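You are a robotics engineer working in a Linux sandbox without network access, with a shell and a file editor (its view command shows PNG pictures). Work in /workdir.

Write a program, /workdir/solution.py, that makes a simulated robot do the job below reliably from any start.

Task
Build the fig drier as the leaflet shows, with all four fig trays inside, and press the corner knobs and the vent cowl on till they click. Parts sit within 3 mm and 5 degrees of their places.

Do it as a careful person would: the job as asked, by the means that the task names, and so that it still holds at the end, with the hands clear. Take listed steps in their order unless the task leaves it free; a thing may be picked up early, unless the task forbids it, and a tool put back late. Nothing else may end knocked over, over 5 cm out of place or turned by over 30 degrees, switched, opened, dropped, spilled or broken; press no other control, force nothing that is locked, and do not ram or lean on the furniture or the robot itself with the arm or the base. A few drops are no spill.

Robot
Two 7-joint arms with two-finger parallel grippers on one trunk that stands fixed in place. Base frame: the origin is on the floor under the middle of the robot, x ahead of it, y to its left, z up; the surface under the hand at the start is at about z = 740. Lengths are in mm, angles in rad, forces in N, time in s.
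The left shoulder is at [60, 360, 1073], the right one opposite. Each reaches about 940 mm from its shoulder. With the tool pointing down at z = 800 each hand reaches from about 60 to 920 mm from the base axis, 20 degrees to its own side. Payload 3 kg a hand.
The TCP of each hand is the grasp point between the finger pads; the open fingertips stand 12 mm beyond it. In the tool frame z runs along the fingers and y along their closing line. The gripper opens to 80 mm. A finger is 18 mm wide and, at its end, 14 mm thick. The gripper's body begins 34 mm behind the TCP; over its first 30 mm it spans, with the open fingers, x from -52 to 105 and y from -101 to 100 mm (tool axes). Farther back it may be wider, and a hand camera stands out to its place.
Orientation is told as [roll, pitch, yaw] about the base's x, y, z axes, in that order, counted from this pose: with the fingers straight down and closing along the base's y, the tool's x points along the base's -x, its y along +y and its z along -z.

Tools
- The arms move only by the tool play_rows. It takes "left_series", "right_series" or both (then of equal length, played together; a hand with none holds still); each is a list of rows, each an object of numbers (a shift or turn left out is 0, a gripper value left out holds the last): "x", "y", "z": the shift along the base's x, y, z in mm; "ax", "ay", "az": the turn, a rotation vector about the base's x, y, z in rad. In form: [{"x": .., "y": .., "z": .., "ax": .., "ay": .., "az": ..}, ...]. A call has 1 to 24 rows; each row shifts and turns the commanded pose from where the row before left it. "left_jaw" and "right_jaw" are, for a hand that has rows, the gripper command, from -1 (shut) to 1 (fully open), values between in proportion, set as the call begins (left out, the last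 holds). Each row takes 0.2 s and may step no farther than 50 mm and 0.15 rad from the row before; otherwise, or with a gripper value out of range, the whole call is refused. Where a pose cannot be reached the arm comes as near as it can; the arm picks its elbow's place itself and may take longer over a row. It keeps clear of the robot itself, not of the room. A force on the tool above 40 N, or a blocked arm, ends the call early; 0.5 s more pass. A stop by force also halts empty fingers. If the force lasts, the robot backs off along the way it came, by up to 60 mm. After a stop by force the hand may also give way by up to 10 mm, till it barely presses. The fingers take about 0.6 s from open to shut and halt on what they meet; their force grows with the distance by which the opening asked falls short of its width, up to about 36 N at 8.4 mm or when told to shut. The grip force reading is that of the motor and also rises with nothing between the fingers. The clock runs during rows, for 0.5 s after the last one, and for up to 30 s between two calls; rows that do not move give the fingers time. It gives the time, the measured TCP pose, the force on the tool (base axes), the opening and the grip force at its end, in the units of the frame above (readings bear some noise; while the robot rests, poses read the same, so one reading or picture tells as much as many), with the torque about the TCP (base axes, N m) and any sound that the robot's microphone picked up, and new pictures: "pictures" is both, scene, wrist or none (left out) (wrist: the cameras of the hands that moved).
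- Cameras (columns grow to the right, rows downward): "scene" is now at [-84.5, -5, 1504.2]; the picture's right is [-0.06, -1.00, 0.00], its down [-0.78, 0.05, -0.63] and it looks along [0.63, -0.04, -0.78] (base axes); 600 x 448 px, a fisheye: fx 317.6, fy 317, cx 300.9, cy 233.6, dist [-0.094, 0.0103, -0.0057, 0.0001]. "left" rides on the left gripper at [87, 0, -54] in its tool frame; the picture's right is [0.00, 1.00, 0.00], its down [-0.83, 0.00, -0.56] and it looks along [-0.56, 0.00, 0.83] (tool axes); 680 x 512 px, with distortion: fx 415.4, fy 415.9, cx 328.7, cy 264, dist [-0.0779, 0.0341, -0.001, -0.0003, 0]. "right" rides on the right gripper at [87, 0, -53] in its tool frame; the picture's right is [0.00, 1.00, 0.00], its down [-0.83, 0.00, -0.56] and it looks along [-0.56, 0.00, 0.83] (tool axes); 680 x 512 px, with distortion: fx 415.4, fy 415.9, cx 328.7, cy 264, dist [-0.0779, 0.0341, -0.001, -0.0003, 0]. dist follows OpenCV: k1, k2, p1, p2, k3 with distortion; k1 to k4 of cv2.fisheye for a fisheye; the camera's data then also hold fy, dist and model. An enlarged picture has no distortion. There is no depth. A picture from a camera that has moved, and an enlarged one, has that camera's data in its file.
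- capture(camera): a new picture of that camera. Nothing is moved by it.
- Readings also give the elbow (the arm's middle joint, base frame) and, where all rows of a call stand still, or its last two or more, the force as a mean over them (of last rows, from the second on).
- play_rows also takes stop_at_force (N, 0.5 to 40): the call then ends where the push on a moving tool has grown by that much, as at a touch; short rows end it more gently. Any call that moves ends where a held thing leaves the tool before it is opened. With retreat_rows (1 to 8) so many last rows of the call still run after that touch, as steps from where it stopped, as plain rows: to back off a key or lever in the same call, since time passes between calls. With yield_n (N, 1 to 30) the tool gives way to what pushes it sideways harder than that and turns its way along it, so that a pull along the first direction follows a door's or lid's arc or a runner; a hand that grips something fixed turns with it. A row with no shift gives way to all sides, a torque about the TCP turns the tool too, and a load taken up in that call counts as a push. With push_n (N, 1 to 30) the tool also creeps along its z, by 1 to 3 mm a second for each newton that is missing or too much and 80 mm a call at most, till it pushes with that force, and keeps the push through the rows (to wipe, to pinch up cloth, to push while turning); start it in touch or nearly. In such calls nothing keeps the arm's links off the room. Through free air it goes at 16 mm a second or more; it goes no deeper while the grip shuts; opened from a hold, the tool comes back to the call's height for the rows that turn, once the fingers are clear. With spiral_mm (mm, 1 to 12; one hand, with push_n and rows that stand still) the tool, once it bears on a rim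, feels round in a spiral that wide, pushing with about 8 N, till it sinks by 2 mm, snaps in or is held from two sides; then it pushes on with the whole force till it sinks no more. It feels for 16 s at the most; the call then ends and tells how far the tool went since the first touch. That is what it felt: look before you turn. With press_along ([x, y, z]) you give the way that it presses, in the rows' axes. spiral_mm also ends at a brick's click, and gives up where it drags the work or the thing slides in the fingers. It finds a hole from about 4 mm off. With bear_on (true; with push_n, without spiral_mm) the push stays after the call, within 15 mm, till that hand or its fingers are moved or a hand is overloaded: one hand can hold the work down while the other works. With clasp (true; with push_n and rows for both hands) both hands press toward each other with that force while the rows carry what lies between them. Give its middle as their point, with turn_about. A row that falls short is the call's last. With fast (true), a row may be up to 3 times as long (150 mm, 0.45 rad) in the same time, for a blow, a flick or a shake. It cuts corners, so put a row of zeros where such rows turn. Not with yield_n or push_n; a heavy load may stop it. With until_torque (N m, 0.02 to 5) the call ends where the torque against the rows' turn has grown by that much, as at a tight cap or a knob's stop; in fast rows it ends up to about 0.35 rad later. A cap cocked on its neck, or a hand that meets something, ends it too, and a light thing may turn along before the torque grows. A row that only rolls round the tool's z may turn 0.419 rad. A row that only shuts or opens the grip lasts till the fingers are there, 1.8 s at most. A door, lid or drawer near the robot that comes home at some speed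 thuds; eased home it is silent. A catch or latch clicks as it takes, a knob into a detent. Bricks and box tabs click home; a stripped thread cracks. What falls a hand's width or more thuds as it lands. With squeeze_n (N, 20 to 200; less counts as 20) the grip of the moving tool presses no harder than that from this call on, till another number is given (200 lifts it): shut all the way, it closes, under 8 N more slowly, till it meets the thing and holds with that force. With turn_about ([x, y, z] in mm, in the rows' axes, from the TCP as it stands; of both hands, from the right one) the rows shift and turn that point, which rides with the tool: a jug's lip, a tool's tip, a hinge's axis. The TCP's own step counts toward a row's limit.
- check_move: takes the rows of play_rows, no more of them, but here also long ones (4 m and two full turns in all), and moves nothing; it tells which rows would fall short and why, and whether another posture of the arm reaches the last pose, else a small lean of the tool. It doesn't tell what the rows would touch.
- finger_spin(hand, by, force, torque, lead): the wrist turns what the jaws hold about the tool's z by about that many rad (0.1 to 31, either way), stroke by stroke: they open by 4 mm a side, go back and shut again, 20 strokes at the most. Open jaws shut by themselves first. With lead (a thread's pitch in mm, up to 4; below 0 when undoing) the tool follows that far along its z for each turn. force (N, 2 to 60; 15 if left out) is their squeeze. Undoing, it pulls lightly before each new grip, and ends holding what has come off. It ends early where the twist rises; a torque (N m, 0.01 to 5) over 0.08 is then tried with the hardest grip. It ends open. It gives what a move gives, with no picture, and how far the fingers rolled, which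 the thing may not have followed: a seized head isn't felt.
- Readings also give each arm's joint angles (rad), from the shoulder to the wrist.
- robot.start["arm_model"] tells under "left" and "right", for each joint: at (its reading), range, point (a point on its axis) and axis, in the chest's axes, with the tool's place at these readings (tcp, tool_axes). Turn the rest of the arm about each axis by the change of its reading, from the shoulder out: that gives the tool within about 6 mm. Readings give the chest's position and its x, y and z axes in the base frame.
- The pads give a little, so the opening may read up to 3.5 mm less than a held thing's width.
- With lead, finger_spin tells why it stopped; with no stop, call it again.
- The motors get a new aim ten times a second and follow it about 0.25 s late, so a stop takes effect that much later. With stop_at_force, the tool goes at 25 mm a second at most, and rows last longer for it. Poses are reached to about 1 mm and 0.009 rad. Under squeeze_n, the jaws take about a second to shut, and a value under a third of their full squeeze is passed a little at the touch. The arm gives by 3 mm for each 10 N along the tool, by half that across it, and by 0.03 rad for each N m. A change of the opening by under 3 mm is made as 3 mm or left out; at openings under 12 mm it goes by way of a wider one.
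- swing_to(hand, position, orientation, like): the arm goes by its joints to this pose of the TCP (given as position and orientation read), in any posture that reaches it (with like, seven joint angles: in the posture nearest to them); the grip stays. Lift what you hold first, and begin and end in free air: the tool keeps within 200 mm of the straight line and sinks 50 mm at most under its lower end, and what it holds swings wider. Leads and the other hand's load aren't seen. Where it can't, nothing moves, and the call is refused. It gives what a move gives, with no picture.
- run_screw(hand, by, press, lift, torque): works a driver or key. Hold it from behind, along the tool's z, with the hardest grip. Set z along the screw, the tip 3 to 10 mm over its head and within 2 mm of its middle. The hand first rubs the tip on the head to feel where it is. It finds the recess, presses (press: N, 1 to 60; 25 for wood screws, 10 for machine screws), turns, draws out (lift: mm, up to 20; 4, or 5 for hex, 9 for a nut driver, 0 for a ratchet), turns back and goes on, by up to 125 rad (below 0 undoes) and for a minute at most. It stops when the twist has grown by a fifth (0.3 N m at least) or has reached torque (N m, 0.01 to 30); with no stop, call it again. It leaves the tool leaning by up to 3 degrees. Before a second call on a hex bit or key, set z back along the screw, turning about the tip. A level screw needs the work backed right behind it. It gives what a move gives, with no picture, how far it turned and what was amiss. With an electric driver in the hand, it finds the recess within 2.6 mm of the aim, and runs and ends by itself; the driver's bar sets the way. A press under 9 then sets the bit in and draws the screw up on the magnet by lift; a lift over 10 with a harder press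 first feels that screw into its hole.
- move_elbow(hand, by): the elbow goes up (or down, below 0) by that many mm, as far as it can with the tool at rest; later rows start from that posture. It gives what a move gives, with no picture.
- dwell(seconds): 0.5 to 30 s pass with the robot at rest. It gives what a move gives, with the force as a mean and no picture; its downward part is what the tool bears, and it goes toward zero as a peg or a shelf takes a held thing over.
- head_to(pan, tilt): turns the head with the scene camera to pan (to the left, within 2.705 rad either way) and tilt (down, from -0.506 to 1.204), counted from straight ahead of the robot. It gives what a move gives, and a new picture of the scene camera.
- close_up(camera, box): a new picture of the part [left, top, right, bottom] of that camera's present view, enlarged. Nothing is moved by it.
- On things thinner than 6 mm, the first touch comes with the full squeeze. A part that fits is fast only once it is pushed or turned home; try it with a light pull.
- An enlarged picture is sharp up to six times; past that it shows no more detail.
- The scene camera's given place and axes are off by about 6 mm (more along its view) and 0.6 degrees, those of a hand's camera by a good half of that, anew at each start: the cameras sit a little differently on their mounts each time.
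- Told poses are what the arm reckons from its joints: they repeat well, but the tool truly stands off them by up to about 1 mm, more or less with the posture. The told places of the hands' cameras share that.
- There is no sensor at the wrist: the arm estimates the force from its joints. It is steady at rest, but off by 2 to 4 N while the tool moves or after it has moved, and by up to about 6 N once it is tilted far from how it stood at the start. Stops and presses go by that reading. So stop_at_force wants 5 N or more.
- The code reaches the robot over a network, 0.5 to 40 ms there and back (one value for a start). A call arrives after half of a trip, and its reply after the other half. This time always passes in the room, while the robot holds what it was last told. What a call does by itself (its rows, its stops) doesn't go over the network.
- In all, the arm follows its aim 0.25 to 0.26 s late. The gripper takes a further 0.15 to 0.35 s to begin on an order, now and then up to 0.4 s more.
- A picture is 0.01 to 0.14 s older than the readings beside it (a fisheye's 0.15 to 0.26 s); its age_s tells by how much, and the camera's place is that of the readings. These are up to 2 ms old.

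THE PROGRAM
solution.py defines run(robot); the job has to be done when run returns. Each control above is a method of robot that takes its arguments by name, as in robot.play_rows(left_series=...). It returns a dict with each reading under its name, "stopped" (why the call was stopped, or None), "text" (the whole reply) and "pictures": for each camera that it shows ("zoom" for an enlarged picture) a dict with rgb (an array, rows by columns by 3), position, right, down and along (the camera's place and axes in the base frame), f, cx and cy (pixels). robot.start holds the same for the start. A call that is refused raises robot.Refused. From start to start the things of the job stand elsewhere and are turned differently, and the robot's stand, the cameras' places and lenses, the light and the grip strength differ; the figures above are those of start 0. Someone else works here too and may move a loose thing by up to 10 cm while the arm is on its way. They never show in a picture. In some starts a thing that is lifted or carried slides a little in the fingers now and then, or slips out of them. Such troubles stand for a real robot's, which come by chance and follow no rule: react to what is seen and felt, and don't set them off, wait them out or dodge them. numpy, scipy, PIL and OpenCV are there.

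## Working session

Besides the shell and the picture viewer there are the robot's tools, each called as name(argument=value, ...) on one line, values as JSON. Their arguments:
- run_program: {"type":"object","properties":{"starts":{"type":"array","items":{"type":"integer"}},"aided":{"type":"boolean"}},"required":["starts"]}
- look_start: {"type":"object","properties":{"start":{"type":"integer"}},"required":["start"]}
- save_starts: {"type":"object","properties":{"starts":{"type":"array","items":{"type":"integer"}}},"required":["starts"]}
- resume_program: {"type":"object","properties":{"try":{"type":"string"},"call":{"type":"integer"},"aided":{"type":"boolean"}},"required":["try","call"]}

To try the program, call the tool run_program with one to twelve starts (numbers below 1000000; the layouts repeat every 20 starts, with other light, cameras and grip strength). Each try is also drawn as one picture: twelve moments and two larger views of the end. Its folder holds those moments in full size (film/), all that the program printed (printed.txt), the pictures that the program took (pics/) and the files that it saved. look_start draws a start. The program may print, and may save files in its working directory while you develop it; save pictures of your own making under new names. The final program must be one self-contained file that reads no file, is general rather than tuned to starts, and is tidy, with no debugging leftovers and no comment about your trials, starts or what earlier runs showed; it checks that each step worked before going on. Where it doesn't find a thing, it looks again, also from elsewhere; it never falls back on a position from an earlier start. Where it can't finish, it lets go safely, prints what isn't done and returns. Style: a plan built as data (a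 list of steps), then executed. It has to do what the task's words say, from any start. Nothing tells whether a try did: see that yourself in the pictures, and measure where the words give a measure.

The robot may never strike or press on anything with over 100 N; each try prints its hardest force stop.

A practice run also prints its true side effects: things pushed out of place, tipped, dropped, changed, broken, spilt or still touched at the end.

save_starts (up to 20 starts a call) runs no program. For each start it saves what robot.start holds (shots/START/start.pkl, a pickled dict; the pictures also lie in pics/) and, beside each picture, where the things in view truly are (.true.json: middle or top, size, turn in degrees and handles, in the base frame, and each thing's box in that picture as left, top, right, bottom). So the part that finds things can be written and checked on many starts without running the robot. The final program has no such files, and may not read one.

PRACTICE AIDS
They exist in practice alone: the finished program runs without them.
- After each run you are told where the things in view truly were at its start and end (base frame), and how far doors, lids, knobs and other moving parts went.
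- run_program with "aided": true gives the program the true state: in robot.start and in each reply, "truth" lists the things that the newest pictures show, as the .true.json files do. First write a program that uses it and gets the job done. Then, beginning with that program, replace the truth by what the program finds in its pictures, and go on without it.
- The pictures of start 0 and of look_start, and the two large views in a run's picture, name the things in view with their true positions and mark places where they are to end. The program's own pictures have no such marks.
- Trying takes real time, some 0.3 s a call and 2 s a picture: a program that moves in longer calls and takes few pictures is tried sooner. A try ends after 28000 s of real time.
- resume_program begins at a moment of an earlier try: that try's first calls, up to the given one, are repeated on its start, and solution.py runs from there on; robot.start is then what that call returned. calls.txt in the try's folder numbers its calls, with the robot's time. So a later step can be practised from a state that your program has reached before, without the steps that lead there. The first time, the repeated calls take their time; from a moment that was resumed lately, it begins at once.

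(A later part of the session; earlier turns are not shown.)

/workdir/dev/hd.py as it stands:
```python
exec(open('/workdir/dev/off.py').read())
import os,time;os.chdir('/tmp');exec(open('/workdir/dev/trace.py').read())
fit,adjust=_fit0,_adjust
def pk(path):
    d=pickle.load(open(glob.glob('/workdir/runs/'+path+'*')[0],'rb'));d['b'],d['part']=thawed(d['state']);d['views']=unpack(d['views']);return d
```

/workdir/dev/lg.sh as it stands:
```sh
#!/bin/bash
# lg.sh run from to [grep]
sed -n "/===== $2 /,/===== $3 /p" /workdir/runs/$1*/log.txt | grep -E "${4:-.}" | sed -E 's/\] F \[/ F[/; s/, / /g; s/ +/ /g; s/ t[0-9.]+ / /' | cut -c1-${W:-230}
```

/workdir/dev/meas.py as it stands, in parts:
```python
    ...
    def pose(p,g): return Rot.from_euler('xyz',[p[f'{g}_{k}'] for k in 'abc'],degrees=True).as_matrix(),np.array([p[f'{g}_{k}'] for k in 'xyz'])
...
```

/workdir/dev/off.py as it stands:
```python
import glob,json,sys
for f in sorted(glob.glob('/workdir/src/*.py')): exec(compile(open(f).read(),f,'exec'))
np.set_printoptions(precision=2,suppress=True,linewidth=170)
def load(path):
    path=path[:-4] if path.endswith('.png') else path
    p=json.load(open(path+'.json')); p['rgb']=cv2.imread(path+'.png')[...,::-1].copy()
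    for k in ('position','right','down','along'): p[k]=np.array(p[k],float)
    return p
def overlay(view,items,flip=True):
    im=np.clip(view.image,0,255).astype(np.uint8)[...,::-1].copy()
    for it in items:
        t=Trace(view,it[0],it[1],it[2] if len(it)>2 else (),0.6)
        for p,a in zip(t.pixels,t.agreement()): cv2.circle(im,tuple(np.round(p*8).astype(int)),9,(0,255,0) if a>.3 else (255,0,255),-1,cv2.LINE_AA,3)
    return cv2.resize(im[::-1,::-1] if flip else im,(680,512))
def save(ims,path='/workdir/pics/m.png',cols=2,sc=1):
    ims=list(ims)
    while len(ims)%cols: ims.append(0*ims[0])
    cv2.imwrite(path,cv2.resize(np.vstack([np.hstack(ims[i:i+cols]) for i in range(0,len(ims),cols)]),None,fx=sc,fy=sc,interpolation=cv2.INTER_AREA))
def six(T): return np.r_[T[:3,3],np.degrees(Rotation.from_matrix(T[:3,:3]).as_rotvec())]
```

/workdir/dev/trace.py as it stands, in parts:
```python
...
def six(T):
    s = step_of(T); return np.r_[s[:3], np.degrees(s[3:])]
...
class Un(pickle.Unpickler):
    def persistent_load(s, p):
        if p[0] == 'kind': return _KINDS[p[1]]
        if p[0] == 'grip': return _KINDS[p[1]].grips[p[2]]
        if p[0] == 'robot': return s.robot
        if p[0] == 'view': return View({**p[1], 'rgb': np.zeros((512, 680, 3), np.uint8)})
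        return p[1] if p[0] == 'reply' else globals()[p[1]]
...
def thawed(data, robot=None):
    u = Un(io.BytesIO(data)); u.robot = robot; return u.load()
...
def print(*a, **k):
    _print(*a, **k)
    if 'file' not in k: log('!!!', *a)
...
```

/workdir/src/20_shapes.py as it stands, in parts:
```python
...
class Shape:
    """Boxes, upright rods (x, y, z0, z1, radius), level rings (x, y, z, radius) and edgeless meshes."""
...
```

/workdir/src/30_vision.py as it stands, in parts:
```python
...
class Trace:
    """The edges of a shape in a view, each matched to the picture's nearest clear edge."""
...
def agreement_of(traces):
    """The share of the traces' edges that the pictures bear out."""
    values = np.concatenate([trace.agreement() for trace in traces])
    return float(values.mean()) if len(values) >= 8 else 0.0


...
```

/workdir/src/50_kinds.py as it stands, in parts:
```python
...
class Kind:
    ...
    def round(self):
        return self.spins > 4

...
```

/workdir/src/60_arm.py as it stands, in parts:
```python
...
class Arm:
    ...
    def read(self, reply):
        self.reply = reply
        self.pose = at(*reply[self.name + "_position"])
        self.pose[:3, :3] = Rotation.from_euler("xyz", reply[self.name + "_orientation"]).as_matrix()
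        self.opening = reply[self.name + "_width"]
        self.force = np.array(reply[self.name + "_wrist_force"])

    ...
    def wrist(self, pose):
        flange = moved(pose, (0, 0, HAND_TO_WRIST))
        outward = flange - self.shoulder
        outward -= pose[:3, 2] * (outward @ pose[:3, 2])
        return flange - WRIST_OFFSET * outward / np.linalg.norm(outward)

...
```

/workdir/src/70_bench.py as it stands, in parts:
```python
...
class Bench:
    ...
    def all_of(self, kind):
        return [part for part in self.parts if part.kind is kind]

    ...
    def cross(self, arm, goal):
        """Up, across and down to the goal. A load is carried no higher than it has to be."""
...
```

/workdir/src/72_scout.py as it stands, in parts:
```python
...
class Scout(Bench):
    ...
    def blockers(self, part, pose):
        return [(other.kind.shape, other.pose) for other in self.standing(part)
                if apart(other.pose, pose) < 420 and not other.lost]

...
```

```bash
cd /workdir && W=250 dev/lg.sh 028_start12 16 17 | head -50
```

```text
387 ===== 16 press corner knob 2 on till it clicks 500s
388 set_jaws<pick r 2 [0. 0. 0.] -> [582.2 86.1 966.4] [0.0 0.004 0.749 F[1.0 0.5 0.3] w 79.7 
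389 cross<travel r 16 [ 101.6 -484.4 4.9] -> [684.7 -398.2 971.8] [0.003 -0.002 0.072 F[-0.3 0.0 1.7] w 79.7 
390 fit candidates<visit KNOB q=0.58 [744.0 -393.6 739.1 0.0 0.0 -177.4] d [-1.0 -0.5 -0.2 -0.0 0.0 0.0] true [742.0 -394.0] z740.0 yaw171.0 tilt0
391 set_jaws<pick r 2 [0. 0. 0.] -> [684.8 -397.9 971.7] [0.003 -0.002 0.072 F[-0.2 -0.1 1.7] w 41.5 
392 cross<travel r 12 [ 59.2 4.3 -182.6] -> [744.2 -393.6 788.8] [0.003 -0.002 0.072 F[1.3 -1.3 -0.4] w 41.5 
392 grip right corner knob 20 tilt 0.00
393 fit sight<close_on KNOB q=0.74 [743.4 -394.3 739.1 0.0 0.0 4.2] d [-0.6 -0.6 -0.0 0.0 0.0 -0.0] true [742.0 -394.0] z740.0 yaw171.0 tilt0
394 settle<close_on r 1 [ -0.8 -0.7 -18.7] -> [743.1 -394.7 773.8] [0.009 0.002 0.074 F[-1.4 -1.9 3.7] w 41.5 STOP stopped in row 1 (right hand): the force on the tool passed its limit at 40 N (the readings are from after the stop); the commanded pos
394 !!! press corner knob 2 on till it clicks: the right arm was stopped in row 1 (right hand): the force on the tool passed its limit at 40 N (the readings are from after the stop); the commanded pose is now the measured one
395 set_jaws<pick r 2 [0. 0. 0.] -> [743.0 -394.6 773.7] [0.009 0.002 0.074 F[-0.5 -2.5 2.1] w 79.7 
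396 cross<travel r 12 [-59.4 -4. 197.6] -> [683.5 -399.5 971.5] [0.0 -0.002 0.073 F[0.3 -1.0 0.2] w 79.7 
397 fit candidates<visit KNOB q=0.57 [743.8 -393.5 739.1 0.0 -0.0 -176.8] d [-0.6 -0.1 -0.2 0.0 0.0 0.0] true [742.0 -394.0] z740.0 yaw171.0 tilt0
398 set_jaws<pick r 2 [0. 0. 0.] -> [683.6 -399.5 971.5] [0.0 0.0 0.073 F[0.3 -1.0 0.2] w 41.5 
399 cross<travel r 12 [ 60.2 6. -182.4] -> [743.1 -392.4 789.3] [-0.002 0.0 0.075 F[0.6 -2.3 1.5] w 41.5 
399 grip right corner knob 20 tilt 0.00
400 fit sight<close_on KNOB q=0.69 [743.3 -393.9 739.0 0.0 -0.0 4.2] d [-0.6 -0.3 -0.1 0.0 -0.0 0.0] true [742.0 -394.0] z740.0 yaw171.0 tilt0
401 settle<close_on r 1 [ 0.2 -1.5 -19.3] -> [743.9 -393.5 774.5] [0.0 0.0 0.066 F[-0.4 -0.1 2.1] w 41.5 STOP stopped in row 1 (right hand): the force on the tool passed its limit at 40 N (the readings are from after the stop); the commanded pose is 
401 !!! press corner knob 2 on till it clicks: the right arm was stopped in row 1 (right hand): the force on the tool passed its limit at 40 N (the readings are from after the stop); the commanded pose is now the measured one
402 set_jaws<pick r 2 [0. 0. 0.] -> [743.8 -393.4 774.5] [0.0 0.0 0.066 F[-0.2 -0.2 2.2] w 79.7 
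403 cross<travel r 12 [-60.4 -4.8 196.8] -> [683.0 -398.9 971.2] [-0.002 0.003 0.073 F[0.9 0.3 1.2] w 79.7 
404 fit candidates<visit KNOB q=0.59 [743.6 -393.2 739.1 0.0 0.0 -177.4] d [-1.0 -0.5 -0.2 -0.0 0.0 0.0] true [742.0 -394.0] z740.0 yaw171.0 tilt0
405 set_jaws<pick r 2 [0. 0. 0.] -> [682.6 -398.4 970.8] [-0.002 0.004 0.072 F[0.4 -0.3 1.0] w 41.5 
406 cross<travel r 12 [ 61. 5.2 -181.7] -> [744.7 -393.4 789.4] [-0.002 -0.001 0.071 F[0.6 -2.3 0.7] w 41.5 
406 grip right corner knob 20 tilt 0.00
407 fit sight<close_on KNOB q=0.71 [743.7 -394.0 739.3 0.0 -0.0 4.2] d [0.1 -0.8 0.2 0.0 -0.0 -0.0] true [742.0 -394.0] z740.0 yaw171.0 tilt0
408 settle<close_on r 1 [ -1. -0.6 -19.1] -> [743.3 -392.4 774.2] [0.0 -0.001 0.071 F[-1.1 -1.7 1.7] w 41.5 STOP stopped in row 1 (right hand): the force on the tool passed its limit at 40 N (the readings are from after the stop); the commanded pose 
408 !!! press corner knob 2 on till it clicks: the right arm was stopped in row 1 (right hand): the force on the tool passed its limit at 40 N (the readings are from after the stop); the commanded pose is now the measured one
409 set_jaws<pick r 2 [0. 0. 0.] -> [743.3 -392.4 774.2] [0.0 -0.001 0.071 F[0.4 -1.6 0.8] w 79.7 
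410 cross<travel r 12 [-59.4 -6. 197.1] -> [684.2 -398.9 970.8] [0.0 -0.003 0.071 F[-0.1 -2.1 0.5] w 79.7 
411 fit candidates<visit KNOB q=0.56 [744.0 -393.6 739.1 0.0 0.0 -177.2] d [-1.0 -0.3 -0.2 -0.0 0.0 0.0] true [742.0 -394.0] z740.0 yaw171.0 tilt0
412 set_jaws<pick r 2 [0. 0. 0.] -> [684.3 -398.8 970.7] [0.002 -0.004 0.072 F[0.0 -2.1 0.5] w 41.5 
413 cross<travel r 12 [ 59.7 5.2 -181.6] -> [743.8 -393.5 789.9] [0.002 0.009 0.073 F[0.9 -1.7 0.7] w 41.5 
413 grip right corner knob 20 tilt 0.00
414 fit sight<close_on KNOB q=0.69 [743.5 -393.7 739.3 0.0 -0.0 4.2] d [-0.5 -0.1 0.2 0.0 -0.0 -0.0] true [742.0 -394.0] z740.0 yaw171.0 tilt0
415 settle<close_on r 1 [ -0.3 -0.2 -19.6] -> [743.2 -393.9 774.0] [0.005 -0.005 0.077 F[-3.1 -2.1 8.7] w 41.8 
416 settle<close_on r 1 [ 0. 0. -3.] -> [743.3 -393.9 773.9] [0.009 -0.007 0.078 F[-7.0 -2.6 14.9] w 41.5 
417 settle<close_on r 1 [ 0. 0. -3.] -> [743.6 -394.0 773.8] [0.01 -0.005 0.085 F[-10.7 -2.7 20.9] w 41.5 
418 settle<close_on r 1 [ 0. 0. -3.] -> [743.6 -394.0 773.6] [0.016 -0.007 0.087 F[-15.3 -3.3 27.7] w 41.5 
419 settle<close_on r 1 [ 0. 0. -3.] -> [743.6 -394.0 773.5] [0.017 -0.007 0.087 F[-16.9 -3.6 31.5] w 41.5 
420 feel<close_on r 4 [ 0. 0. -16.] -> [744.9 -393.4 773.1] [0.032 -0.01 0.091 F[-3.5 -1.9 4.4] w 41.3 STOP stopped in row 2 (right hand): the force on the tool passed its limit at 47 N (the readings are from after the stop); the commanded pose is no
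421 close_on<close_on r 4 [-0.3 -1.5 45. ] -> [744.0 -396.5 816.8] [0.019 -0.009 0.088 F[0.9 -1.0 -0.4] w 41.5 
421 !!! press corner knob 2 on till it clicks: the fingers met something beside the corner knob
422 set_jaws<pick r 2 [0. 0. 0.] -> [743.6 -396.2 817.0] [0.019 -0.009 0.088 F[0.4 -0.9 -0.4] w 79.7 
423 cross<travel r 10 [-59. 13.7 154.3] -> [685.1 -382.5 971.3] [0.003 -0.002 -0.19 F[0.0 -0.9 0.9] w 79.7 
424 fit candidates<visit KNOB q=0.57 [743.9 -393.9 739.1 -0.0 -0.0 167.2] d [0.4 -0.9 -0.2 -0.0 0.0 0.0] true [742.0 -394.0] z740.0 yaw171.0 tilt0
425 set_jaws<pick r 2 [0. 0. 0.] -> [685.2 -382.4 971.3] [0.003 -0.002 -0.19 F[0.0 -0.9 0.9] w 41.5 
426 cross<travel r 12 [ 58.7 -11.5 -182.2] -> [744.1 -394.1 788.2] [-0.005 0.0 -0.19 F[1.0 -2.3 -0.8] w 41.5 
426 grip right corner knob 20 tilt 0.00
427 fit sight<close_on KNOB q=0.74 [743.5 -394.4 739.2 0.0 -0.0 -10.8] d [-0.3 -0.5 0.1 0.0 -0.0 -0.0] true [742.0 -394.0] z740.0 yaw171.0 tilt0
```

```bash
cd /workdir && W=250 dev/lg.sh 028_start10 18 19 | grep -v 'views_around' | tail -42
```

```text
634 settle<close_on r 1 [-1. 1. 0.] -> [676.4 -142.8 770.9] [-0.003 -0.157 0.262 F[0.9 0.6 0.4] w 41.8 
635 feel<close_on r 4 [ 2.5 0.6 -15.8] -> [679.0 -141.8 755.2] [-0.003 -0.155 0.262 F[0.7 0.6 1.6] w 41.8 
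636 set_jaws<close_on r 2 [0. 0. 0.] -> [678.8 -141.5 755.2] [-0.004 -0.155 0.269 F[0.9 0.5 1.7] w 21.2 
637 pick<shift r 3 [ 0. 0. 30.] -> [678.8 -141.7 784.9] [-0.004 -0.155 0.269 F[0.3 -0.3 -0.3] w 21.2 
638 cross<travel r 24 [ 10.1 -38. 19.3] -> [688.9 -179.9 804.5] [-0.005 0.836 2.871 F[2.0 0.8 0.6] w 21.2 
639 cross<travel r 1 [ 0. 0. -20.1] -> [689.1 -179.8 784.1] [-0.003 0.835 2.871 F[2.4 0.2 1.8] w 21.2 
640 adj sight_load KNOB n1 q 0.44 [-0.6 -0.5 -0.1 -0.0 -1.1 0.0] at [687.8 -178.9 784.4 152.5 -20.6 79.2] true [692.0 -180.0] z765.0 yaw177.0 tilt57
641 settle<put_down r 1 [-0.8 -0.3 -5.3] -> [688.0 -180.4 779.1] [0.009 0.858 2.889 F[1.9 0.9 1.2] w 21.2 
642 feel<put_down r 11 [ 0. 0. -22.] -> [688.1 -179.8 758.2] [0.009 0.858 2.889 F[1.2 1.2 1.6] w 21.2 STOP touch row 11 
643 set_jaws<let_go r 2 [0. 0. 0.] -> [688.1 -179.8 758.2] [0.009 0.858 2.889 F[1.0 1.1 1.4] w 42.2 
644 put_down<shift r 4 [-25.6 6.9 22.9] -> [662.7 -173.0 780.9] [0.007 0.858 2.889 F[2.7 1.9 0.3] w 42.2 
646 cross<travel r 15 [119.7 -56.3 283.3] -> [782.3 -230.3 1064.9] [0.0 -0.194 2.796 F[0.3 0.7 -0.2] w 80.0 
648 cross<travel r 9 [-46.1 -71.7 -0.8] -> [735.8 -300.7 1063.6] [0.002 -0.206 1.899 F[1.3 0.3 1.3] w 80.0 
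650 cross<travel r 9 [-115.3 15.6 0.5] -> [620.6 -285.3 1064.9] [-0.002 -0.202 0.953 F[1.0 -0.3 1.2] w 80.0 
652 cross<travel r 9 [-53.7 104.1 -0.8] -> [566.6 -181.3 1063.9] [0.002 -0.196 -0.002 F[-0.1 -0.1 1.7] w 80.0 
654 cross<travel r 9 [ 53.7 104.2 0.2] -> [620.4 -76.8 1063.3] [-0.003 -0.199 -0.953 F[0.7 -1.0 0.2] w 80.0 
656 cross<withdraw r 17 [-132.3 -112.5 150.7] -> [488.5 -189.2 1213.3] [0.0 -0.449 1.007 F[1.0 1.0 1.5] w 80.0 
657 cross<travel l 15 [ 239. -367.3 -150.1] -> [726.8 -54.6 1064.7] [0.001 -0.195 -1.899 F[-0.8 0.7 -1.2] w 79.8 
658 views recover 6 from call 644 [694.8 -181.1 791.0]
661 cross<withdraw l 15 [-240.6 371.4 191.3] -> [487.7 314.1 1212.7] [0.0 -0.457 -1.0 F[1.1 1.0 -0.3] w 79.8 
662 cross<travel r 17 [ 124.6 114.8 -189.6] -> [613.2 -73.9 1024.1] [0.002 -0.202 -0.955 F[0.3 0.6 1.8] w 80.0 
664 cross<travel r 9 [ -53.5 -104.6 -0.4] -> [559.5 -178.7 1023.6] [-0.007 -0.203 0.005 F[0.9 1.9 1.1] w 80.0 
666 cross<travel r 9 [ 53.8 -103.8 0.1] -> [613.8 -282.3 1024.5] [0.0 -0.197 0.947 F[2.0 0.2 0.6] w 80.0 
668 cross<travel r 9 [115.2 -17.1 -0.8] -> [729.1 -297.9 1023.4] [0.002 -0.201 1.904 F[0.5 0.3 1.3] w 80.0 
670 cross<travel r 9 [63.7 74. 0.3] -> [793.7 -224.5 1023.4] [0.0 -0.199 2.798 F[0.9 0.3 1.6] w 80.0 
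671 views inspect 6 from call 658 [687.6 -178.4 750.6]
671 !!! inspect corner knob True q [57.9 57.5 57.5 56.9] mid [687.1 -178.2 752.2] tilt 91 true [686.0 -178.0] z738.0 yaw-109.0 tilt90 39s
672 cross<withdraw l 13 [-157.7 305.9 -162.7] -> [330.8 619.4 1049.9] [-0.002 0.009 -0.001 F[0.2 0.0 -2.0] w 79.8 
673 cross<withdraw r 23 [-463.7 -395.5 26.6] -> [329.1 -619.3 1051.0] [0.004 0.0 0.0 F[2.3 0.0 1.0] w 80.0 
675 set_jaws<pick r 2 [0. 0. 0.] -> [329.4 -619.1 1051.1] [0.002 0.0 0.002 F[2.3 0.0 1.1] w 42.0 
676 cross<withdraw l 13 [ 157.2 -306.3 163.4] -> [488.2 314.2 1214.6] [0.002 -0.454 -0.998 F[-0.8 1.1 0.0] w 79.8 
677 cross<travel r 23 [ 343.3 449.6 -258.8] -> [673.2 -170.9 809.6] [-0.091 -0.382 -0.286 F[1.9 0.1 0.8] w 42.0 STOP stopped in row 23 (right hand): the arm was blocked (forearm on something outside); the commanded pose is now the measured one 
677 !!! press corner knob 4 on till it clicks: the right arm was stopped in row 23 (right hand): the arm was blocked (forearm on something outside); the commanded pose is now the measured one
679 travel<pick r 1 [ -0.5 1.4 -17.3] -> [677.7 -170.6 811.3] [-0.078 -0.398 -0.298 F[1.0 0.2 0.8] w 42.0 STOP stopped in row 1 (right hand): the arm was blocked (forearm on something outside); the commanded pose is now the measured one 
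679 !!! press corner knob 4 on till it clicks: the right arm was stopped in row 1 (right hand): the arm was blocked (forearm on something outside); the commanded pose is now the measured one
681 travel<pick r 1 [ -5. 1.1 -19. ] -> [679.0 -170.7 811.1] [-0.075 -0.402 -0.3 F[0.9 0.1 0.6] w 42.0 STOP stopped in row 1 (right hand): the arm was blocked (forearm on something outside); the commanded pose is now the measured one 
681 !!! press corner knob 4 on till it clicks: the right arm was stopped in row 1 (right hand): the arm was blocked (forearm on something outside); the commanded pose is now the measured one
683 travel<pick r 1 [ -6.3 1.2 -18.8] -> [679.5 -170.6 810.8] [-0.068 -0.405 -0.307 F[0.6 0.5 0.6] w 42.0 STOP stopped in row 1 (right hand): the arm was blocked (forearm on something outside); the commanded pose is now the measured one 
683 !!! press corner knob 4 on till it clicks: the right arm was stopped in row 1 (right hand): the arm was blocked (forearm on something outside); the commanded pose is now the measured one
685 travel<pick r 1 [ -6.8 1.1 -18.5] -> [680.0 -170.4 811.1] [-0.066 -0.405 -0.309 F[0.5 0.4 0.2] w 42.0 STOP stopped in row 1 (right hand): the arm was blocked (forearm on something outside); the commanded pose is now the measured one 
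685 !!! press corner knob 4 on till it clicks: the right arm was stopped in row 1 (right hand): the arm was blocked (forearm on something outside); the commanded pose is now the measured one
685 !!! FAILED at 18 press corner knob 4 on till it clicks
```

```bash
cd /workdir && ls runs/028_start10/film runs/028_start12/film; tail -5 runs/028_start10/calls.txt | cut -c1-300; ls runs/028_start12/pics | tail -4; cat dev/mt.py | head -30
```

```text
runs/028_start10/film:
00_0s.png
01_39s.png
02_82s.png
03_119s.png
04_175s.png
05_259s.png
06_360s.png
07_498s.png
08_691s.png
09_813s.png
10_952s.png
11_1074s.png

runs/028_start12/film:
00_0s.png
01_26s.png
02_62s.png
03_90s.png
04_115s.png
05_150s.png
06_200s.png
07_251s.png
08_313s.png
09_390s.png
10_511s.png
11_623s.png
681 1072.0 s play_rows
682 1072.3 s check_move
683 1073.2 s play_rows
684 1073.5 s check_move
685 1074.4 s play_rows
475_zoom.json
475_zoom.png
478_zoom.json
478_zoom.png
import sys,glob,cv2,numpy as np
# mt.py run cols scale n1 n2 ... (overlay numbers, or pN for raw picture N, or fN for film frame)
run=glob.glob('/workdir/runs/'+sys.argv[1]+'*')[0];cols=int(sys.argv[2]);sc=float(sys.argv[3]);ims=[]
for a in sys.argv[4:]:
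    fs=sorted(glob.glob(f'{run}/pics/{int(a[1:]):03d}_*.png') if a[0]=='p' else glob.glob(f'{run}/film/{int(a[1:]):02d}*.png') if a[0]=='f' else glob.glob(f'{run}/o{int(a):04d}_*.jpg'))
    for f in fs:
        im=cv2.imread(f)
        if a[0]=='p' and im.shape[1]==680: im=im[::-1,::-1]
        im=cv2.resize(im,(680,512)).copy();cv2.putText(im,f.split('/')[-1],(4,16),0,.55,(255,255,0),2);ims.append(im)
while len(ims)%cols: ims.append(0*ims[0])
cv2.imwrite('/workdir/pics/m.png',cv2.resize(np.vstack([np.hstack(ims[i:i+cols]) for i in range(0,len(ims),cols)]),None,fx=sc,fy=sc,interpolation=cv2.INTER_AREA))
```

View /workdir/runs/028_start10/film.png

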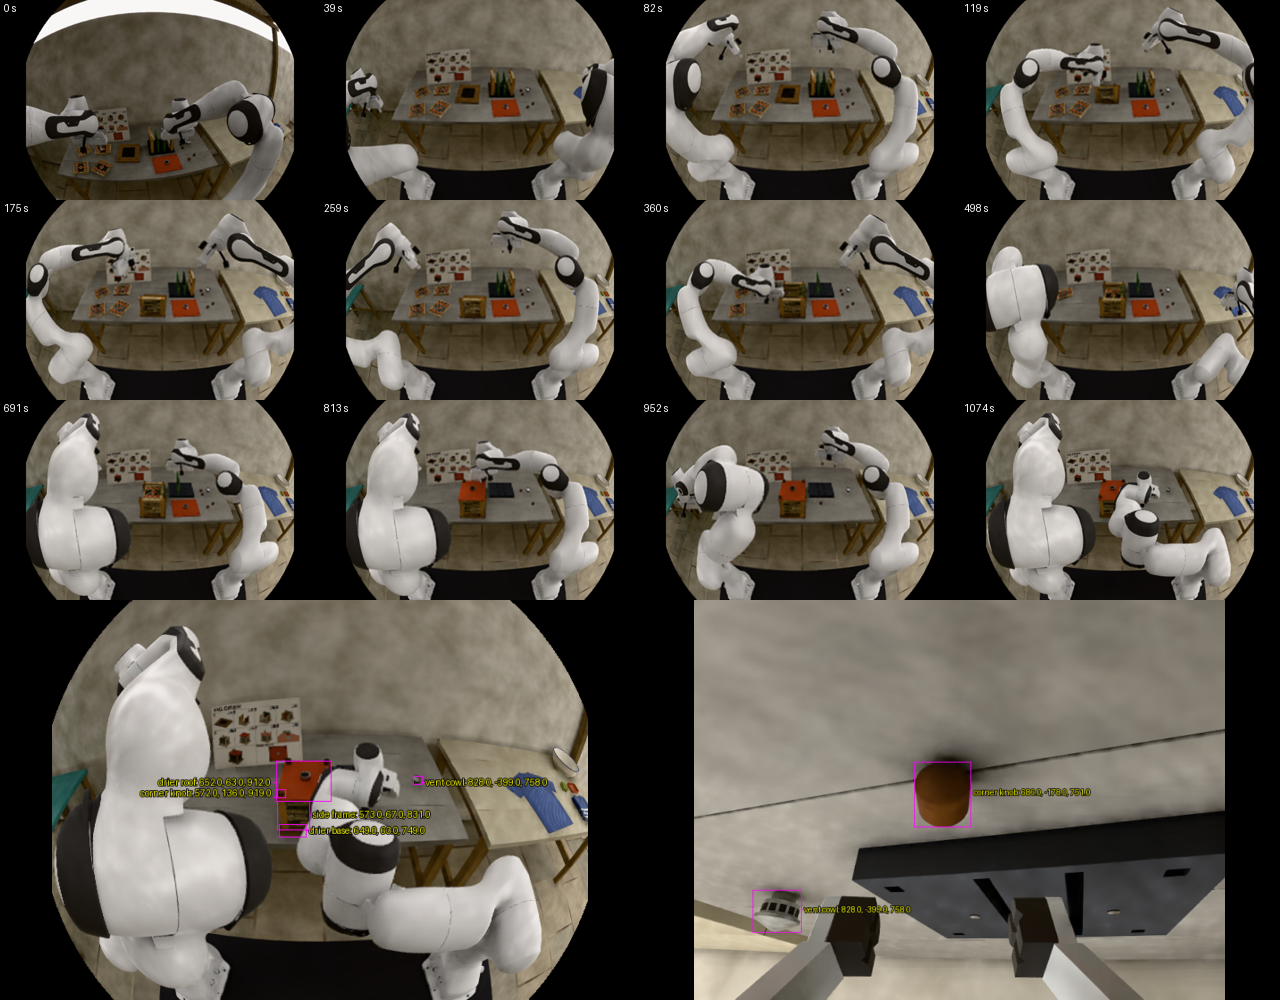

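```bash
cd /workdir && cat > dev/e1.py <<'EOF'
exec(open('/workdir/dev/hd.py').read())
_GRIPS
def swivel(a):
    e=np.array(a.reply[a.name+'_elbow'])-a.shoulder; w=a.wrist(a.pose)-a.shoulder; w/=np.linalg.norm(w)
    up=UP-w*w[2]; up/=np.linalg.norm(up); return np.degrees(math.atan2(e@np.cross(up,w)*a.side,e@up))
for run in sys.argv[1:]:
    fs=sorted(glob.glob(f'/workdir/runs/{run}*/*.pkl'),key=os.path.getmtime)
    rows=[]
    for f in fs:
        n=os.path.basename(f)
        if n[:4] in('stat','lost','foun'):
            b,num,calls=thawed(open(f,'rb').read())
            rows.append((calls,n,' | '.join(f"{a.name[0]} {np.round(a.pose[:3,3])} sw {swivel(a):.0f} q {np.array(a.reply[a.name+'_joint angles'])}" for a in b.arms)))
    for r in sorted(rows): print(*r)
EOF
python3 dev/e1.py 028_start10 | cut -c1-220; python3 dev/mt.py 028_start12 2 1 f11 414
```

```text
0 state00.pkl r [ 604. -227.  980.] sw 1 q [ 0.16  0.14  0.08  2.14 -0.01  0.86  0.25] | l [ 470.  257. 1089.] sw -4 q [ 0.09 -0.4   0.14  2.44  0.06  1.1   0.2 ]
6 state01.pkl r [ 329. -621. 1050.] sw 15 q [-0.3  -0.57 -0.44  2.63 -0.27  1.05 -0.55] | l [ 329.  620. 1050.] sw 15 q [-0.29 -0.57 -0.46  2.63 -0.28  1.05 -0.54]
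20 state02.pkl r [ 674. -178.  964.] sw 17 q [-0.25  0.46  0.61  1.82 -0.31  0.96 -2.52] | l [ 329.  620. 1050.] sw 15 q [-0.29 -0.57 -0.46  2.63 -0.28  1.05 -0.54]
35 state03.pkl r [ 330. -620. 1050.] sw -7 q [-1.   -0.53  0.23  2.64  0.13  1.02 -0.87] | l [652. 517. 963.] sw 4 q [-0.45  0.32  0.2   1.94 -0.08  0.9  -3.2 ]
40 state04.pkl r [ 330. -620. 1050.] sw -7 q [-1.   -0.53  0.23  2.64  0.13  1.02 -0.87] | l [ 330.  620. 1050.] sw -1 q [-0.79 -0.52  0.02  2.64  0.02  1.01 -0.78]
42 state05.pkl r [ 330. -620. 1050.] sw -7 q [-1.   -0.53  0.23  2.64  0.13  1.02 -0.87] | l [731. 108. 972.] sw 23 q [-0.06  0.7   0.57  1.42 -0.39  1.14  0.56]
69 state06.pkl r [706.  96. 925.] sw 50 q [ 0.14  1.13  0.9   0.99 -0.75  1.25 -0.63] | l [ 628.  360. 1214.] sw -8 q [-0.88 -0.15  0.71  1.9   0.55  1.22 -1.33]
92 lost0092.pkl r [578.  62. 969.] sw 40 q [-0.11  0.76  1.02  1.62 -0.7   1.2  -0.42] | l [ 498.  314. 1214.] sw 52 q [-2.02  0.91  2.31  2.32 -0.42  1.15 -0.51]
130 found0130.pkl r [ 330. -620. 1050.] sw 60 q [-2.67  1.11  2.1   2.55 -0.89  1.46 -0.03] | l [ 331.  620. 1051.] sw 61 q [-2.66  1.12  2.1   2.55 -0.89  1.46 -0.02]
146 state07.pkl r [ 500. -189. 1214.] sw 49 q [-1.7   0.87  2.27  2.29 -0.54  1.06 -0.19] | l [ 568.   61. 1142.] sw -9 q [-1.67 -0.16  2.13  1.77  0.14  1.29  0.43]
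172 state08.pkl r [730.  38. 925.] sw 52 q [ 0.09  1.15  0.93  0.96 -0.85  1.36 -0.69] | l [ 487.  312. 1213.] sw 60 q [-1.94  1.03  2.29  2.33 -0.54  1.21 -0.4 ]
203 state09.pkl r [646.  -4. 927.] sw 36 q [-0.15  0.78  0.87  1.62 -0.65  1.05  0.95] | l [ 487.  312. 1213.] sw 60 q [-1.94  1.03  2.29  2.33 -0.54  1.21 -0.4 ]
238 state10.pkl r [ 487. -190. 1212.] sw 55 q [-1.64  0.96  2.26  2.31 -0.64  1.12 -0.11] | l [655. 181. 854.] sw 36 q [-0.52  0.77  0.89  1.9  -0.79  0.86  0.72]
268 state11.pkl r [ 487. -190. 1212.] sw 55 q [-1.64  0.96  2.26  2.31 -0.64  1.12 -0.11] | l [654. 180. 886.] sw 37 q [-0.58  0.73  0.96  1.9  -0.76  0.93  0.71]
299 state12.pkl r [ 487. -190. 1212.] sw 55 q [-1.64  0.96  2.26  2.31 -0.64  1.12 -0.11] | l [654. 181. 919.] sw 25 q [-0.45  0.56  0.81  1.91 -0.52  0.9   0.57]
310 lost0310.pkl r [ 487. -190. 1212.] sw 55 q [-1.64  0.96  2.26  2.31 -0.64  1.12 -0.11] | l [749. 456. 805.] sw 43 q [-0.78  1.03  0.81  1.54 -0.85  0.96 -1.22]
325 found0325.pkl r [ 330. -620. 1049.] sw 67 q [-2.6   1.23  2.08  2.55 -0.96  1.54  0.03] | l [ 330.  619. 1050.] sw -22 q [-1.42 -0.63  0.62  2.62  0.39  1.08 -1.09]
337 lost0337.pkl r [ 486. -188. 1215.] sw 56 q [-1.63  0.97  2.26  2.31 -0.64  1.14 -0.1 ] | l [738. 441. 804.] sw -48 q [-2.54 -1.06  2.24  1.59  0.97  0.99  0.92]
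352 found0352.pkl r [ 330. -621. 1050.] sw 68 q [-2.59  1.23  2.08  2.54 -0.97  1.55  0.04] | l [ 331.  620. 1050.] sw -42 q [-1.79 -0.85  0.92  2.59  0.68  1.25 -1.33]
363 lost0363.pkl r [ 486. -188. 1215.] sw 57 q [-1.62  0.98  2.26  2.31 -0.65  1.14 -0.1 ] | l [748. 461. 805.] sw -68 q [-2.45 -1.33  1.95  1.5   1.28  1.23  1.04]
378 found0378.pkl r [ 329. -620. 1050.] sw 68 q [-2.59  1.24  2.08  2.54 -0.97  1.56  0.04] | l [ 330.  620. 1050.] sw -80 q [-2.2  -1.43  1.07  2.52  1.08  1.74 -1.66]
388 lost0388.pkl r [ 487. -188. 1214.] sw 57 q [-1.62  0.97  2.26  2.31 -0.65  1.14 -0.1 ] | l [786. 538. 790.] sw -78 q [-2.69 -1.51  1.84  1.19  1.41  1.34  0.85]
403 found0403.pkl r [ 330. -620. 1050.] sw 68 q [-2.59  1.23  2.08  2.54 -0.96  1.55  0.04] | l [ 331.  620. 1050.] sw -81 q [-2.2  -1.44  1.07  2.52  1.08  1.74 -1.66]
435 state13.pkl r [ 486. -188. 1214.] sw 57 q [-1.62  0.97  2.26  2.31 -0.65  1.15 -0.1 ] | l [655. 179. 951.] sw -67 q [-1.73 -1.12  1.68  1.83  1.15  1.37 -0.4 ]
464 state14.pkl r [638. 130. 934.] sw 45 q [ 0.2   1.01  0.86  1.15 -0.73  1.27  1.05] | l [ 486.  313. 1214.] sw -42 q [-1.13 -0.86  0.72  2.28  0.98  1.59 -1.6 ]
490 state15.pkl r [649.  62. 952.] sw 54 q [-0.09  1.02  1.11  1.35 -0.91  1.32 -0.48] | l [ 486.  313. 1214.] sw -42 q [-1.13 -0.86  0.72  2.28  0.98  1.59 -1.6 ]
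521 state16.pkl r [738. 126. 968.] sw 54 q [ 0.14  1.15  0.97  0.96 -0.93  1.09  0.19] | l [ 486.  313. 1214.] sw -42 q [-1.13 -0.86  0.72  2.28  0.98  1.59 -1.6 ]
554 state17.pkl r [728. -11. 967.] sw 48 q [-0.06  1.    0.95  1.15 -0.78  1.35  0.34] | l [ 486.  313. 1214.] sw -42 q [-1.13 -0.86  0.72  2.28  0.98  1.59 -1.6 ]
583 state18.pkl r [570. 136. 966.] sw 48 q [ 0.05  0.92  1.05  1.42 -0.8   1.28  0.44] | l [ 486.  313. 1214.] sw -42 q [-1.13 -0.86  0.72  2.28  0.98  1.59 -1.6 ]
597 lost0597.pkl r [ 655. -118.  919.] sw 44 q [-0.53  0.82  1.09  1.79 -0.83  1.08  0.26] | l [ 486.  313. 1214.] sw -42 q [-1.13 -0.86  0.72  2.28  0.98  1.59 -1.6 ]
626 found0626.pkl r [ 331. -621. 1051.] sw -21 q [-1.4  -0.61  0.59  2.62  0.37  1.08 -1.07] | l [ 329.  620. 1050.] sw -43 q [-1.81 -0.88  0.93  2.59  0.7   1.26 -1.35]
644 lost0644.pkl r [ 663. -173.  781.] sw -48 q [-1.9  -1.1   2.31  2.17  0.18 -0.35 -2.14] | l [ 488.  312. 1213.] sw -46 q [-1.21 -0.91  0.76  2.26  1.02  1.65 -1.62]
673 found0673.pkl r [ 329. -619. 1051.] sw -51 q [-1.91 -0.99  0.99  2.57  0.8   1.35 -1.43] | l [ 331.  619. 1050.] sw -41 q [-1.77 -0.84  0.91  2.59  0.67  1.24 -1.32]
```

View /workdir/pics/m.png

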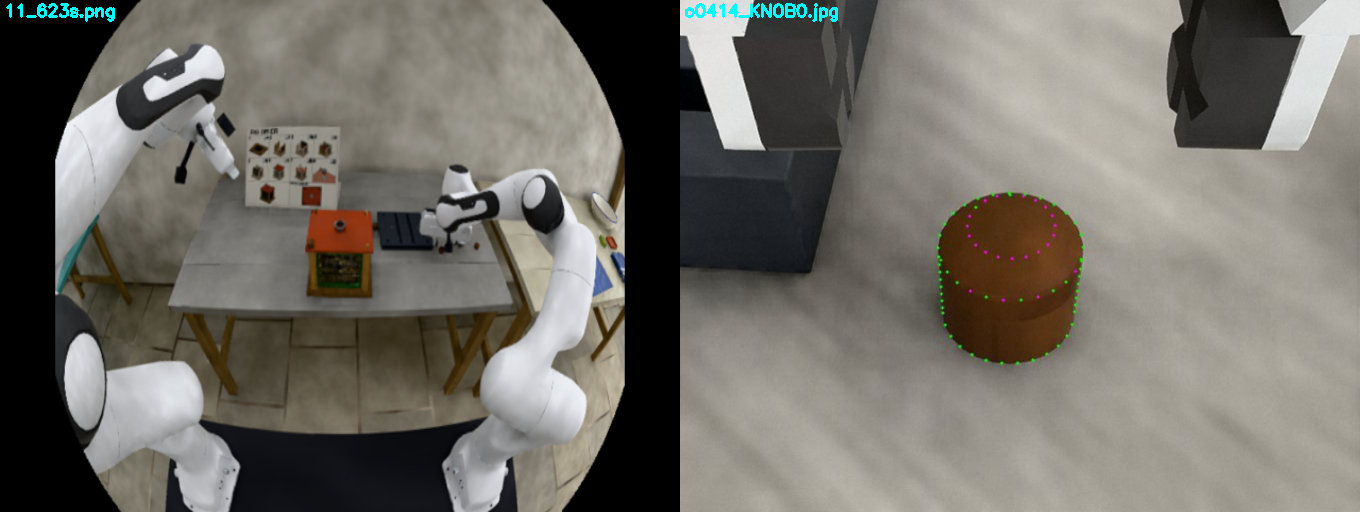

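```bash
cd /workdir && cat > solution.py <<'EOF'
import numpy as np
def show(r,h):
    print(h,r['clock'],r[h+'_position'],r[h+'_orientation'],r[h+'_elbow'],r[h+'_joint angles'],r['stopped'],[l for l in r['text'].split('\n') if l.split(':')[0] not in r])
def run(robot):
    for h in ('left','right'):
        show(robot.start,h)
        for by in (300,300):
            try: show(robot.move_elbow(hand=h,by=by),h)
            except robot.Refused as e: print('refused',e)
EOF
cat > dev/k1.py <<'EOF'
exec(open('/workdir/dev/hd.py').read())
d=pk('028_start10/hunt0658'); b=d['b']; rack=b.all_of(RACKS)[0]; print(six(rack.pose))
views=d['views']; dims=np.array([-112,108,-92,92,0,22.])
def shape(v): return Shape(boxes=[box(*v)])
best=dims
for it in range(3):
  for i in (0,1,2,3,5):
    cands=[]
    for dv in (np.arange(-14,14.1,1) if it==0 else np.arange(-2,2.1,.5)):
        v=best.copy(); v[i]+=dv
        cands.append((agreement_of([Trace(w,shape(v),rack.pose,b.blockers(rack,rack.pose),1.5) for w in views]),v))
    q,best=max(cands,key=lambda c:c[0])
  print(q,best)
save([overlay(w,[(shape(best),rack.pose)]) for w in views[:4]],sc=.8)
EOF
sed -i 's/^def persistent_load/&/' dev/trace.py; python3 dev/k1.py
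```

```text
[ 834.55 -155.9   741.65    0.19   -0.13   89.94]
0.7524949312210083 [-105.   99.  -89.   87.    0.   21.]
0.886425793170929 [-105.   100.5  -89.5   87.     0.    20.5]
0.886425793170929 [-105.   100.5  -89.5   87.     0.    20.5]
```

resume_program(try="028_start10", call=130)

```text
start 10: the program ran to its end; ended at 228 s after 4 calls; force stops 0; side effects: none; picture: runs/030_start10/film.png
truly, at the start (base frame, mm): drier base middle [791.0, 110.0, 749.0], turned -4.0 degrees; side frame middle [835.0, -86.0, 835.0], turned 90.0 degrees; side frame middle [835.0, -234.0, 835.0], turned -90.0 degrees; fly screen middle [835.0, -130.0, 815.0], turned 0.0 degrees; fly screen middle [835.0, -180.0, 815.0], turned 0.0 degrees; fig tray middle [628.0, 323.0, 749.0], turned -26.0 degrees; fig tray middle [611.0, 510.0, 749.0], turned 104.0 degrees; fig tray middle [844.0, 341.0, 749.0], turned -87.0 degrees; fig tray middle [824.0, 537.0, 749.0], turned -57.0 degrees; drier roof middle [634.0, -170.0, 752.0], turned -87.0 degrees; corner knob middle [637.0, -347.0, 750.0], turned -68.0 degrees; corner knob middle [828.0, -332.0, 750.0], turned 22.0 degrees; corner knob middle [781.0, -335.0, 750.0], turned -162.0 degrees; corner knob middle [671.0, -401.0, 750.0], turned -142.0 degrees; vent cowl middle [828.0, -399.0, 758.0], turned -22.0 degrees
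truly, at the end (base frame, mm): drier base middle [661.0, 62.0, 749.0], turned -3.0 degrees; side frame middle [583.0, 67.0, 831.0], turned 177.0 degrees; side frame middle [835.0, -234.0, 835.0], turned -90.0 degrees; fly screen middle [835.0, -130.0, 815.0], turned 0.0 degrees; fly screen middle [835.0, -180.0, 815.0], turned 0.0 degrees; fig tray middle [628.0, 323.0, 749.0], turned -26.0 degrees; fig tray middle [611.0, 510.0, 749.0], turned 104.0 degrees; fig tray middle [844.0, 341.0, 749.0], turned -87.0 degrees; fig tray middle [824.0, 537.0, 749.0], turned -57.0 degrees; drier roof middle [634.0, -170.0, 752.0], turned -87.0 degrees; corner knob middle [637.0, -347.0, 750.0], turned -68.0 degrees; corner knob middle [671.0, -401.0, 750.0], turned -142.0 degrees; vent cowl middle [828.0, -399.0, 758.0], turned -22.0 degrees
left 223.7 [330.7, 620.3, 1051.4] [-0.003, -0.005, -0.002] [-143.8, 546.0, 1247.0] [-2.662, 1.124, 2.103, 2.553, -0.894, 1.461, -0.024] None []
left 224.8 [331.2, 619.4, 1051.4] [-0.002, -0.004, -0.004] [-126.9, 486.9, 1308.9] [-2.847, 0.894, 2.199, 2.581, -0.716, 1.276, -0.175] None []
left 225.6 [330.9, 619.4, 1051.2] [-0.003, -0.004, -0.004] [-128.2, 486.9, 1308.1] [-2.847, 0.895, 2.201, 2.583, -0.716, 1.276, -0.175] None []
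right 223.7 [330.7, -620.0, 1050.3] [0.0, 0.003, 0.002] [-143.1, -544.0, 1251.0] [-2.665, 1.112, 2.105, 2.553, -0.888, 1.456, -0.026] None []
right 226.7 [330.7, -620.1, 1050.5] [0.0, 0.002, 0.002] [-126.0, -485.1, 1311.1] [-2.85, 0.885, 2.201, 2.581, -0.712, 1.276, -0.176] None []
right 227.5 [330.5, -620.3, 1050.4] [0.0, 0.002, 0.002] [-125.9, -484.9, 1309.9] [-2.85, 0.887, 2.201, 2.581, -0.714, 1.276, -0.175] None []
```

```bash
cd /workdir && cat > solution.py <<'EOF'
import numpy as np
def show(r,h):
    print(h,r['clock'],r[h+'_position'],r[h+'_orientation'],r[h+'_elbow'],r[h+'_joint angles'],r[h+'_wrist_force'],r['stopped'],[l for l in r['text'].split('\n') if l.split(':')[0] not in r])
def run(robot):
    s=robot.start
    for h in ('left','right'):
        show(s,h)
        try: show(robot.swing_to(hand=h,position=s[h+'_position'],orientation=s[h+'_orientation'],like=[0,0,0,2.3,0,1.0,s[h+'_joint angles'][6]]),h)
        except robot.Refused as e: print('refused',e)
        show(robot.move_elbow(hand=h,by=200),h)
EOF
```

```text
(no output)
```

resume_program(try="028_start10", call=130)

```text
start 10: the program ran to its end; ended at 237 s after 4 calls; force stops 0; side effects: none; picture: runs/031_start10/film.png
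truly, at the start (base frame, mm): drier base middle [791.0, 110.0, 749.0], turned -4.0 degrees; side frame middle [835.0, -86.0, 835.0], turned 90.0 degrees; side frame middle [835.0, -234.0, 835.0], turned -90.0 degrees; fly screen middle [835.0, -130.0, 815.0], turned 0.0 degrees; fly screen middle [835.0, -180.0, 815.0], turned 0.0 degrees; fig tray middle [628.0, 323.0, 749.0], turned -26.0 degrees; fig tray middle [611.0, 510.0, 749.0], turned 104.0 degrees; fig tray middle [844.0, 341.0, 749.0], turned -87.0 degrees; fig tray middle [824.0, 537.0, 749.0], turned -57.0 degrees; drier roof middle [634.0, -170.0, 752.0], turned -87.0 degrees; corner knob middle [637.0, -347.0, 750.0], turned -68.0 degrees; corner knob middle [828.0, -332.0, 750.0], turned 22.0 degrees; corner knob middle [781.0, -335.0, 750.0], turned -162.0 degrees; corner knob middle [671.0, -401.0, 750.0], turned -142.0 degrees; vent cowl middle [828.0, -399.0, 758.0], turned -22.0 degrees
truly, at the end (base frame, mm): drier base middle [661.0, 62.0, 749.0], turned -3.0 degrees; side frame middle [583.0, 67.0, 831.0], turned 177.0 degrees; side frame middle [835.0, -234.0, 835.0], turned -90.0 degrees; fly screen middle [835.0, -130.0, 815.0], turned 0.0 degrees; fly screen middle [835.0, -180.0, 815.0], turned 0.0 degrees; fig tray middle [628.0, 323.0, 749.0], turned -26.0 degrees; fig tray middle [611.0, 510.0, 749.0], turned 104.0 degrees; fig tray middle [844.0, 341.0, 749.0], turned -87.0 degrees; fig tray middle [824.0, 537.0, 749.0], turned -57.0 degrees; drier roof middle [634.0, -170.0, 752.0], turned -87.0 degrees; corner knob middle [637.0, -347.0, 750.0], turned -68.0 degrees; corner knob middle [671.0, -401.0, 750.0], turned -142.0 degrees; vent cowl middle [828.0, -399.0, 758.0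], turned -22.0 degrees
left 223.7 [330.7, 620.3, 1051.4] [-0.003, -0.005, -0.002] [-143.8, 546.0, 1247.0] [-2.662, 1.124, 2.103, 2.553, -0.894, 1.461, -0.024] [-0.9, -0.9, -0.1] None []
left 229.1 [330.7, 620.4, 1051.0] [0.0, -0.004, 0.0] [-45.9, 353.9, 1381.9] [-0.356, -0.553, -0.391, 2.63, -0.232, 1.04, -0.574] [-1.3, -0.3, -1.4] None []
left 230.2 [331.1, 619.9, 1051.4] [0.0, -0.004, 0.002] [-21.2, 325.0, 1387.0] [-0.574, -0.522, -0.183, 2.634, -0.105, 1.023, -0.679] [0.3, 0.7, 0.3] None []
right 223.7 [330.7, -620.0, 1050.3] [0.0, 0.003, 0.002] [-143.1, -544.0, 1251.0] [-2.665, 1.112, 2.105, 2.553, -0.888, 1.456, -0.026] [0.8, 1.1, -0.4] None []
right 235.7 [330.6, -620.0, 1050.2] [0.0, 0.005, 0.003] [-45.1, -355.0, 1382.1] [-0.351, -0.55, -0.394, 2.627, -0.237, 1.045, -0.574] [0.4, -0.7, 0.1] None []
right 236.8 [330.8, -619.9, 1050.2] [0.0, 0.005, 0.003] [-19.9, -326.9, 1388.0] [-0.569, -0.517, -0.188, 2.632, -0.112, 1.026, -0.677] [0.5, -0.6, 0.2] None []
```

resume_program(try="028_start10", call=146)

```text
start 10: the program ran to its end; ended at 262 s after 4 calls; force stops 0; side effects: none; picture: runs/032_start10/film.png
truly, at the start (base frame, mm): drier base middle [791.0, 110.0, 749.0], turned -4.0 degrees; side frame middle [835.0, -86.0, 835.0], turned 90.0 degrees; side frame middle [835.0, -234.0, 835.0], turned -90.0 degrees; fly screen middle [835.0, -130.0, 815.0], turned 0.0 degrees; fly screen middle [835.0, -180.0, 815.0], turned 0.0 degrees; fig tray middle [628.0, 323.0, 749.0], turned -26.0 degrees; fig tray middle [611.0, 510.0, 749.0], turned 104.0 degrees; fig tray middle [844.0, 341.0, 749.0], turned -87.0 degrees; fig tray middle [824.0, 537.0, 749.0], turned -57.0 degrees; drier roof middle [634.0, -170.0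, 752.0], turned -87.0 degrees; corner knob middle [637.0, -347.0, 750.0], turned -68.0 degrees; corner knob middle [828.0, -332.0, 750.0], turned 22.0 degrees; corner knob middle [781.0, -335.0, 750.0], turned -162.0 degrees; corner knob middle [671.0, -401.0, 750.0], turned -142.0 degrees; vent cowl middle [828.0, -399.0, 758.0], turned -22.0 degrees
truly, at the end (base frame, mm): drier base middle [649.0, 63.0, 749.0], turned -3.0 degrees; side frame middle [571.0, 66.0, 831.0], turned 177.0 degrees; side frame middle [835.0, -234.0, 835.0], turned -90.0 degrees; fly screen middle [835.0, -130.0, 815.0], turned 0.0 degrees; fly screen middle [835.0, -180.0, 815.0], turned 0.0 degrees; fig tray middle [628.0, 323.0, 749.0], turned -26.0 degrees; fig tray middle [611.0, 510.0, 749.0], turned 104.0 degrees; fig tray middle [844.0, 341.0, 749.0], turned -87.0 degrees; fig tray middle [824.0, 537.0, 749.0], turned -57.0 degrees; drier roof middle [634.0, -170.0, 752.0], turned -87.0 degrees; corner knob middle [828.0, -332.0, 750.0], turned 22.0 degrees; corner knob middle [781.0, -335.0, 750.0], turned -162.0 degrees; vent cowl middle [828.0, -399.0, 758.0], turned -22.0 degrees
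left 250.5 [567.9, 61.4, 1142.4] [-0.005, 0.004, -0.002] [138.1, 273.9, 1377.9] [-1.667, -0.157, 2.135, 1.772, 0.145, 1.29, 0.431] [0.5, -0.3, -1.7] None []
left 254.8 [567.6, 61.4, 1142.5] [-0.009, 0.004, 0.002] [155.0, 306.1, 1381.0] [0.485, 0.084, 0.045, 1.778, 0.007, 1.276, 0.529] [-0.7, -0.3, -1.3] None []
left 255.6 [567.6, 61.7, 1142.4] [-0.009, 0.004, 0.002] [155.0, 306.1, 1381.0] [0.485, 0.084, 0.045, 1.778, 0.005, 1.276, 0.529] [-0.3, 0.6, -2.6] None []
right 250.5 [499.7, -189.0, 1214.5] [-0.002, -0.457, 1.004] [96.0, -574.1, 1317.2] [-1.698, 0.869, 2.267, 2.29, -0.539, 1.065, -0.201] [0.8, 1.8, 1.5] None []
right 260.7 [499.8, -189.4, 1214.5] [-0.005, -0.457, 1.004] [-1.0, -413.1, 1389.1] [0.513, -0.497, -0.195, 2.314, 0.225, 0.963, -0.773] [1.2, 1.5, 1.9] None []
right 261.5 [499.8, -189.4, 1214.6] [-0.004, -0.457, 1.002] [-1.0, -413.1, 1389.1] [0.513, -0.497, -0.195, 2.314, 0.225, 0.963, -0.773] [1.2, 1.4, 1.9] None []
```

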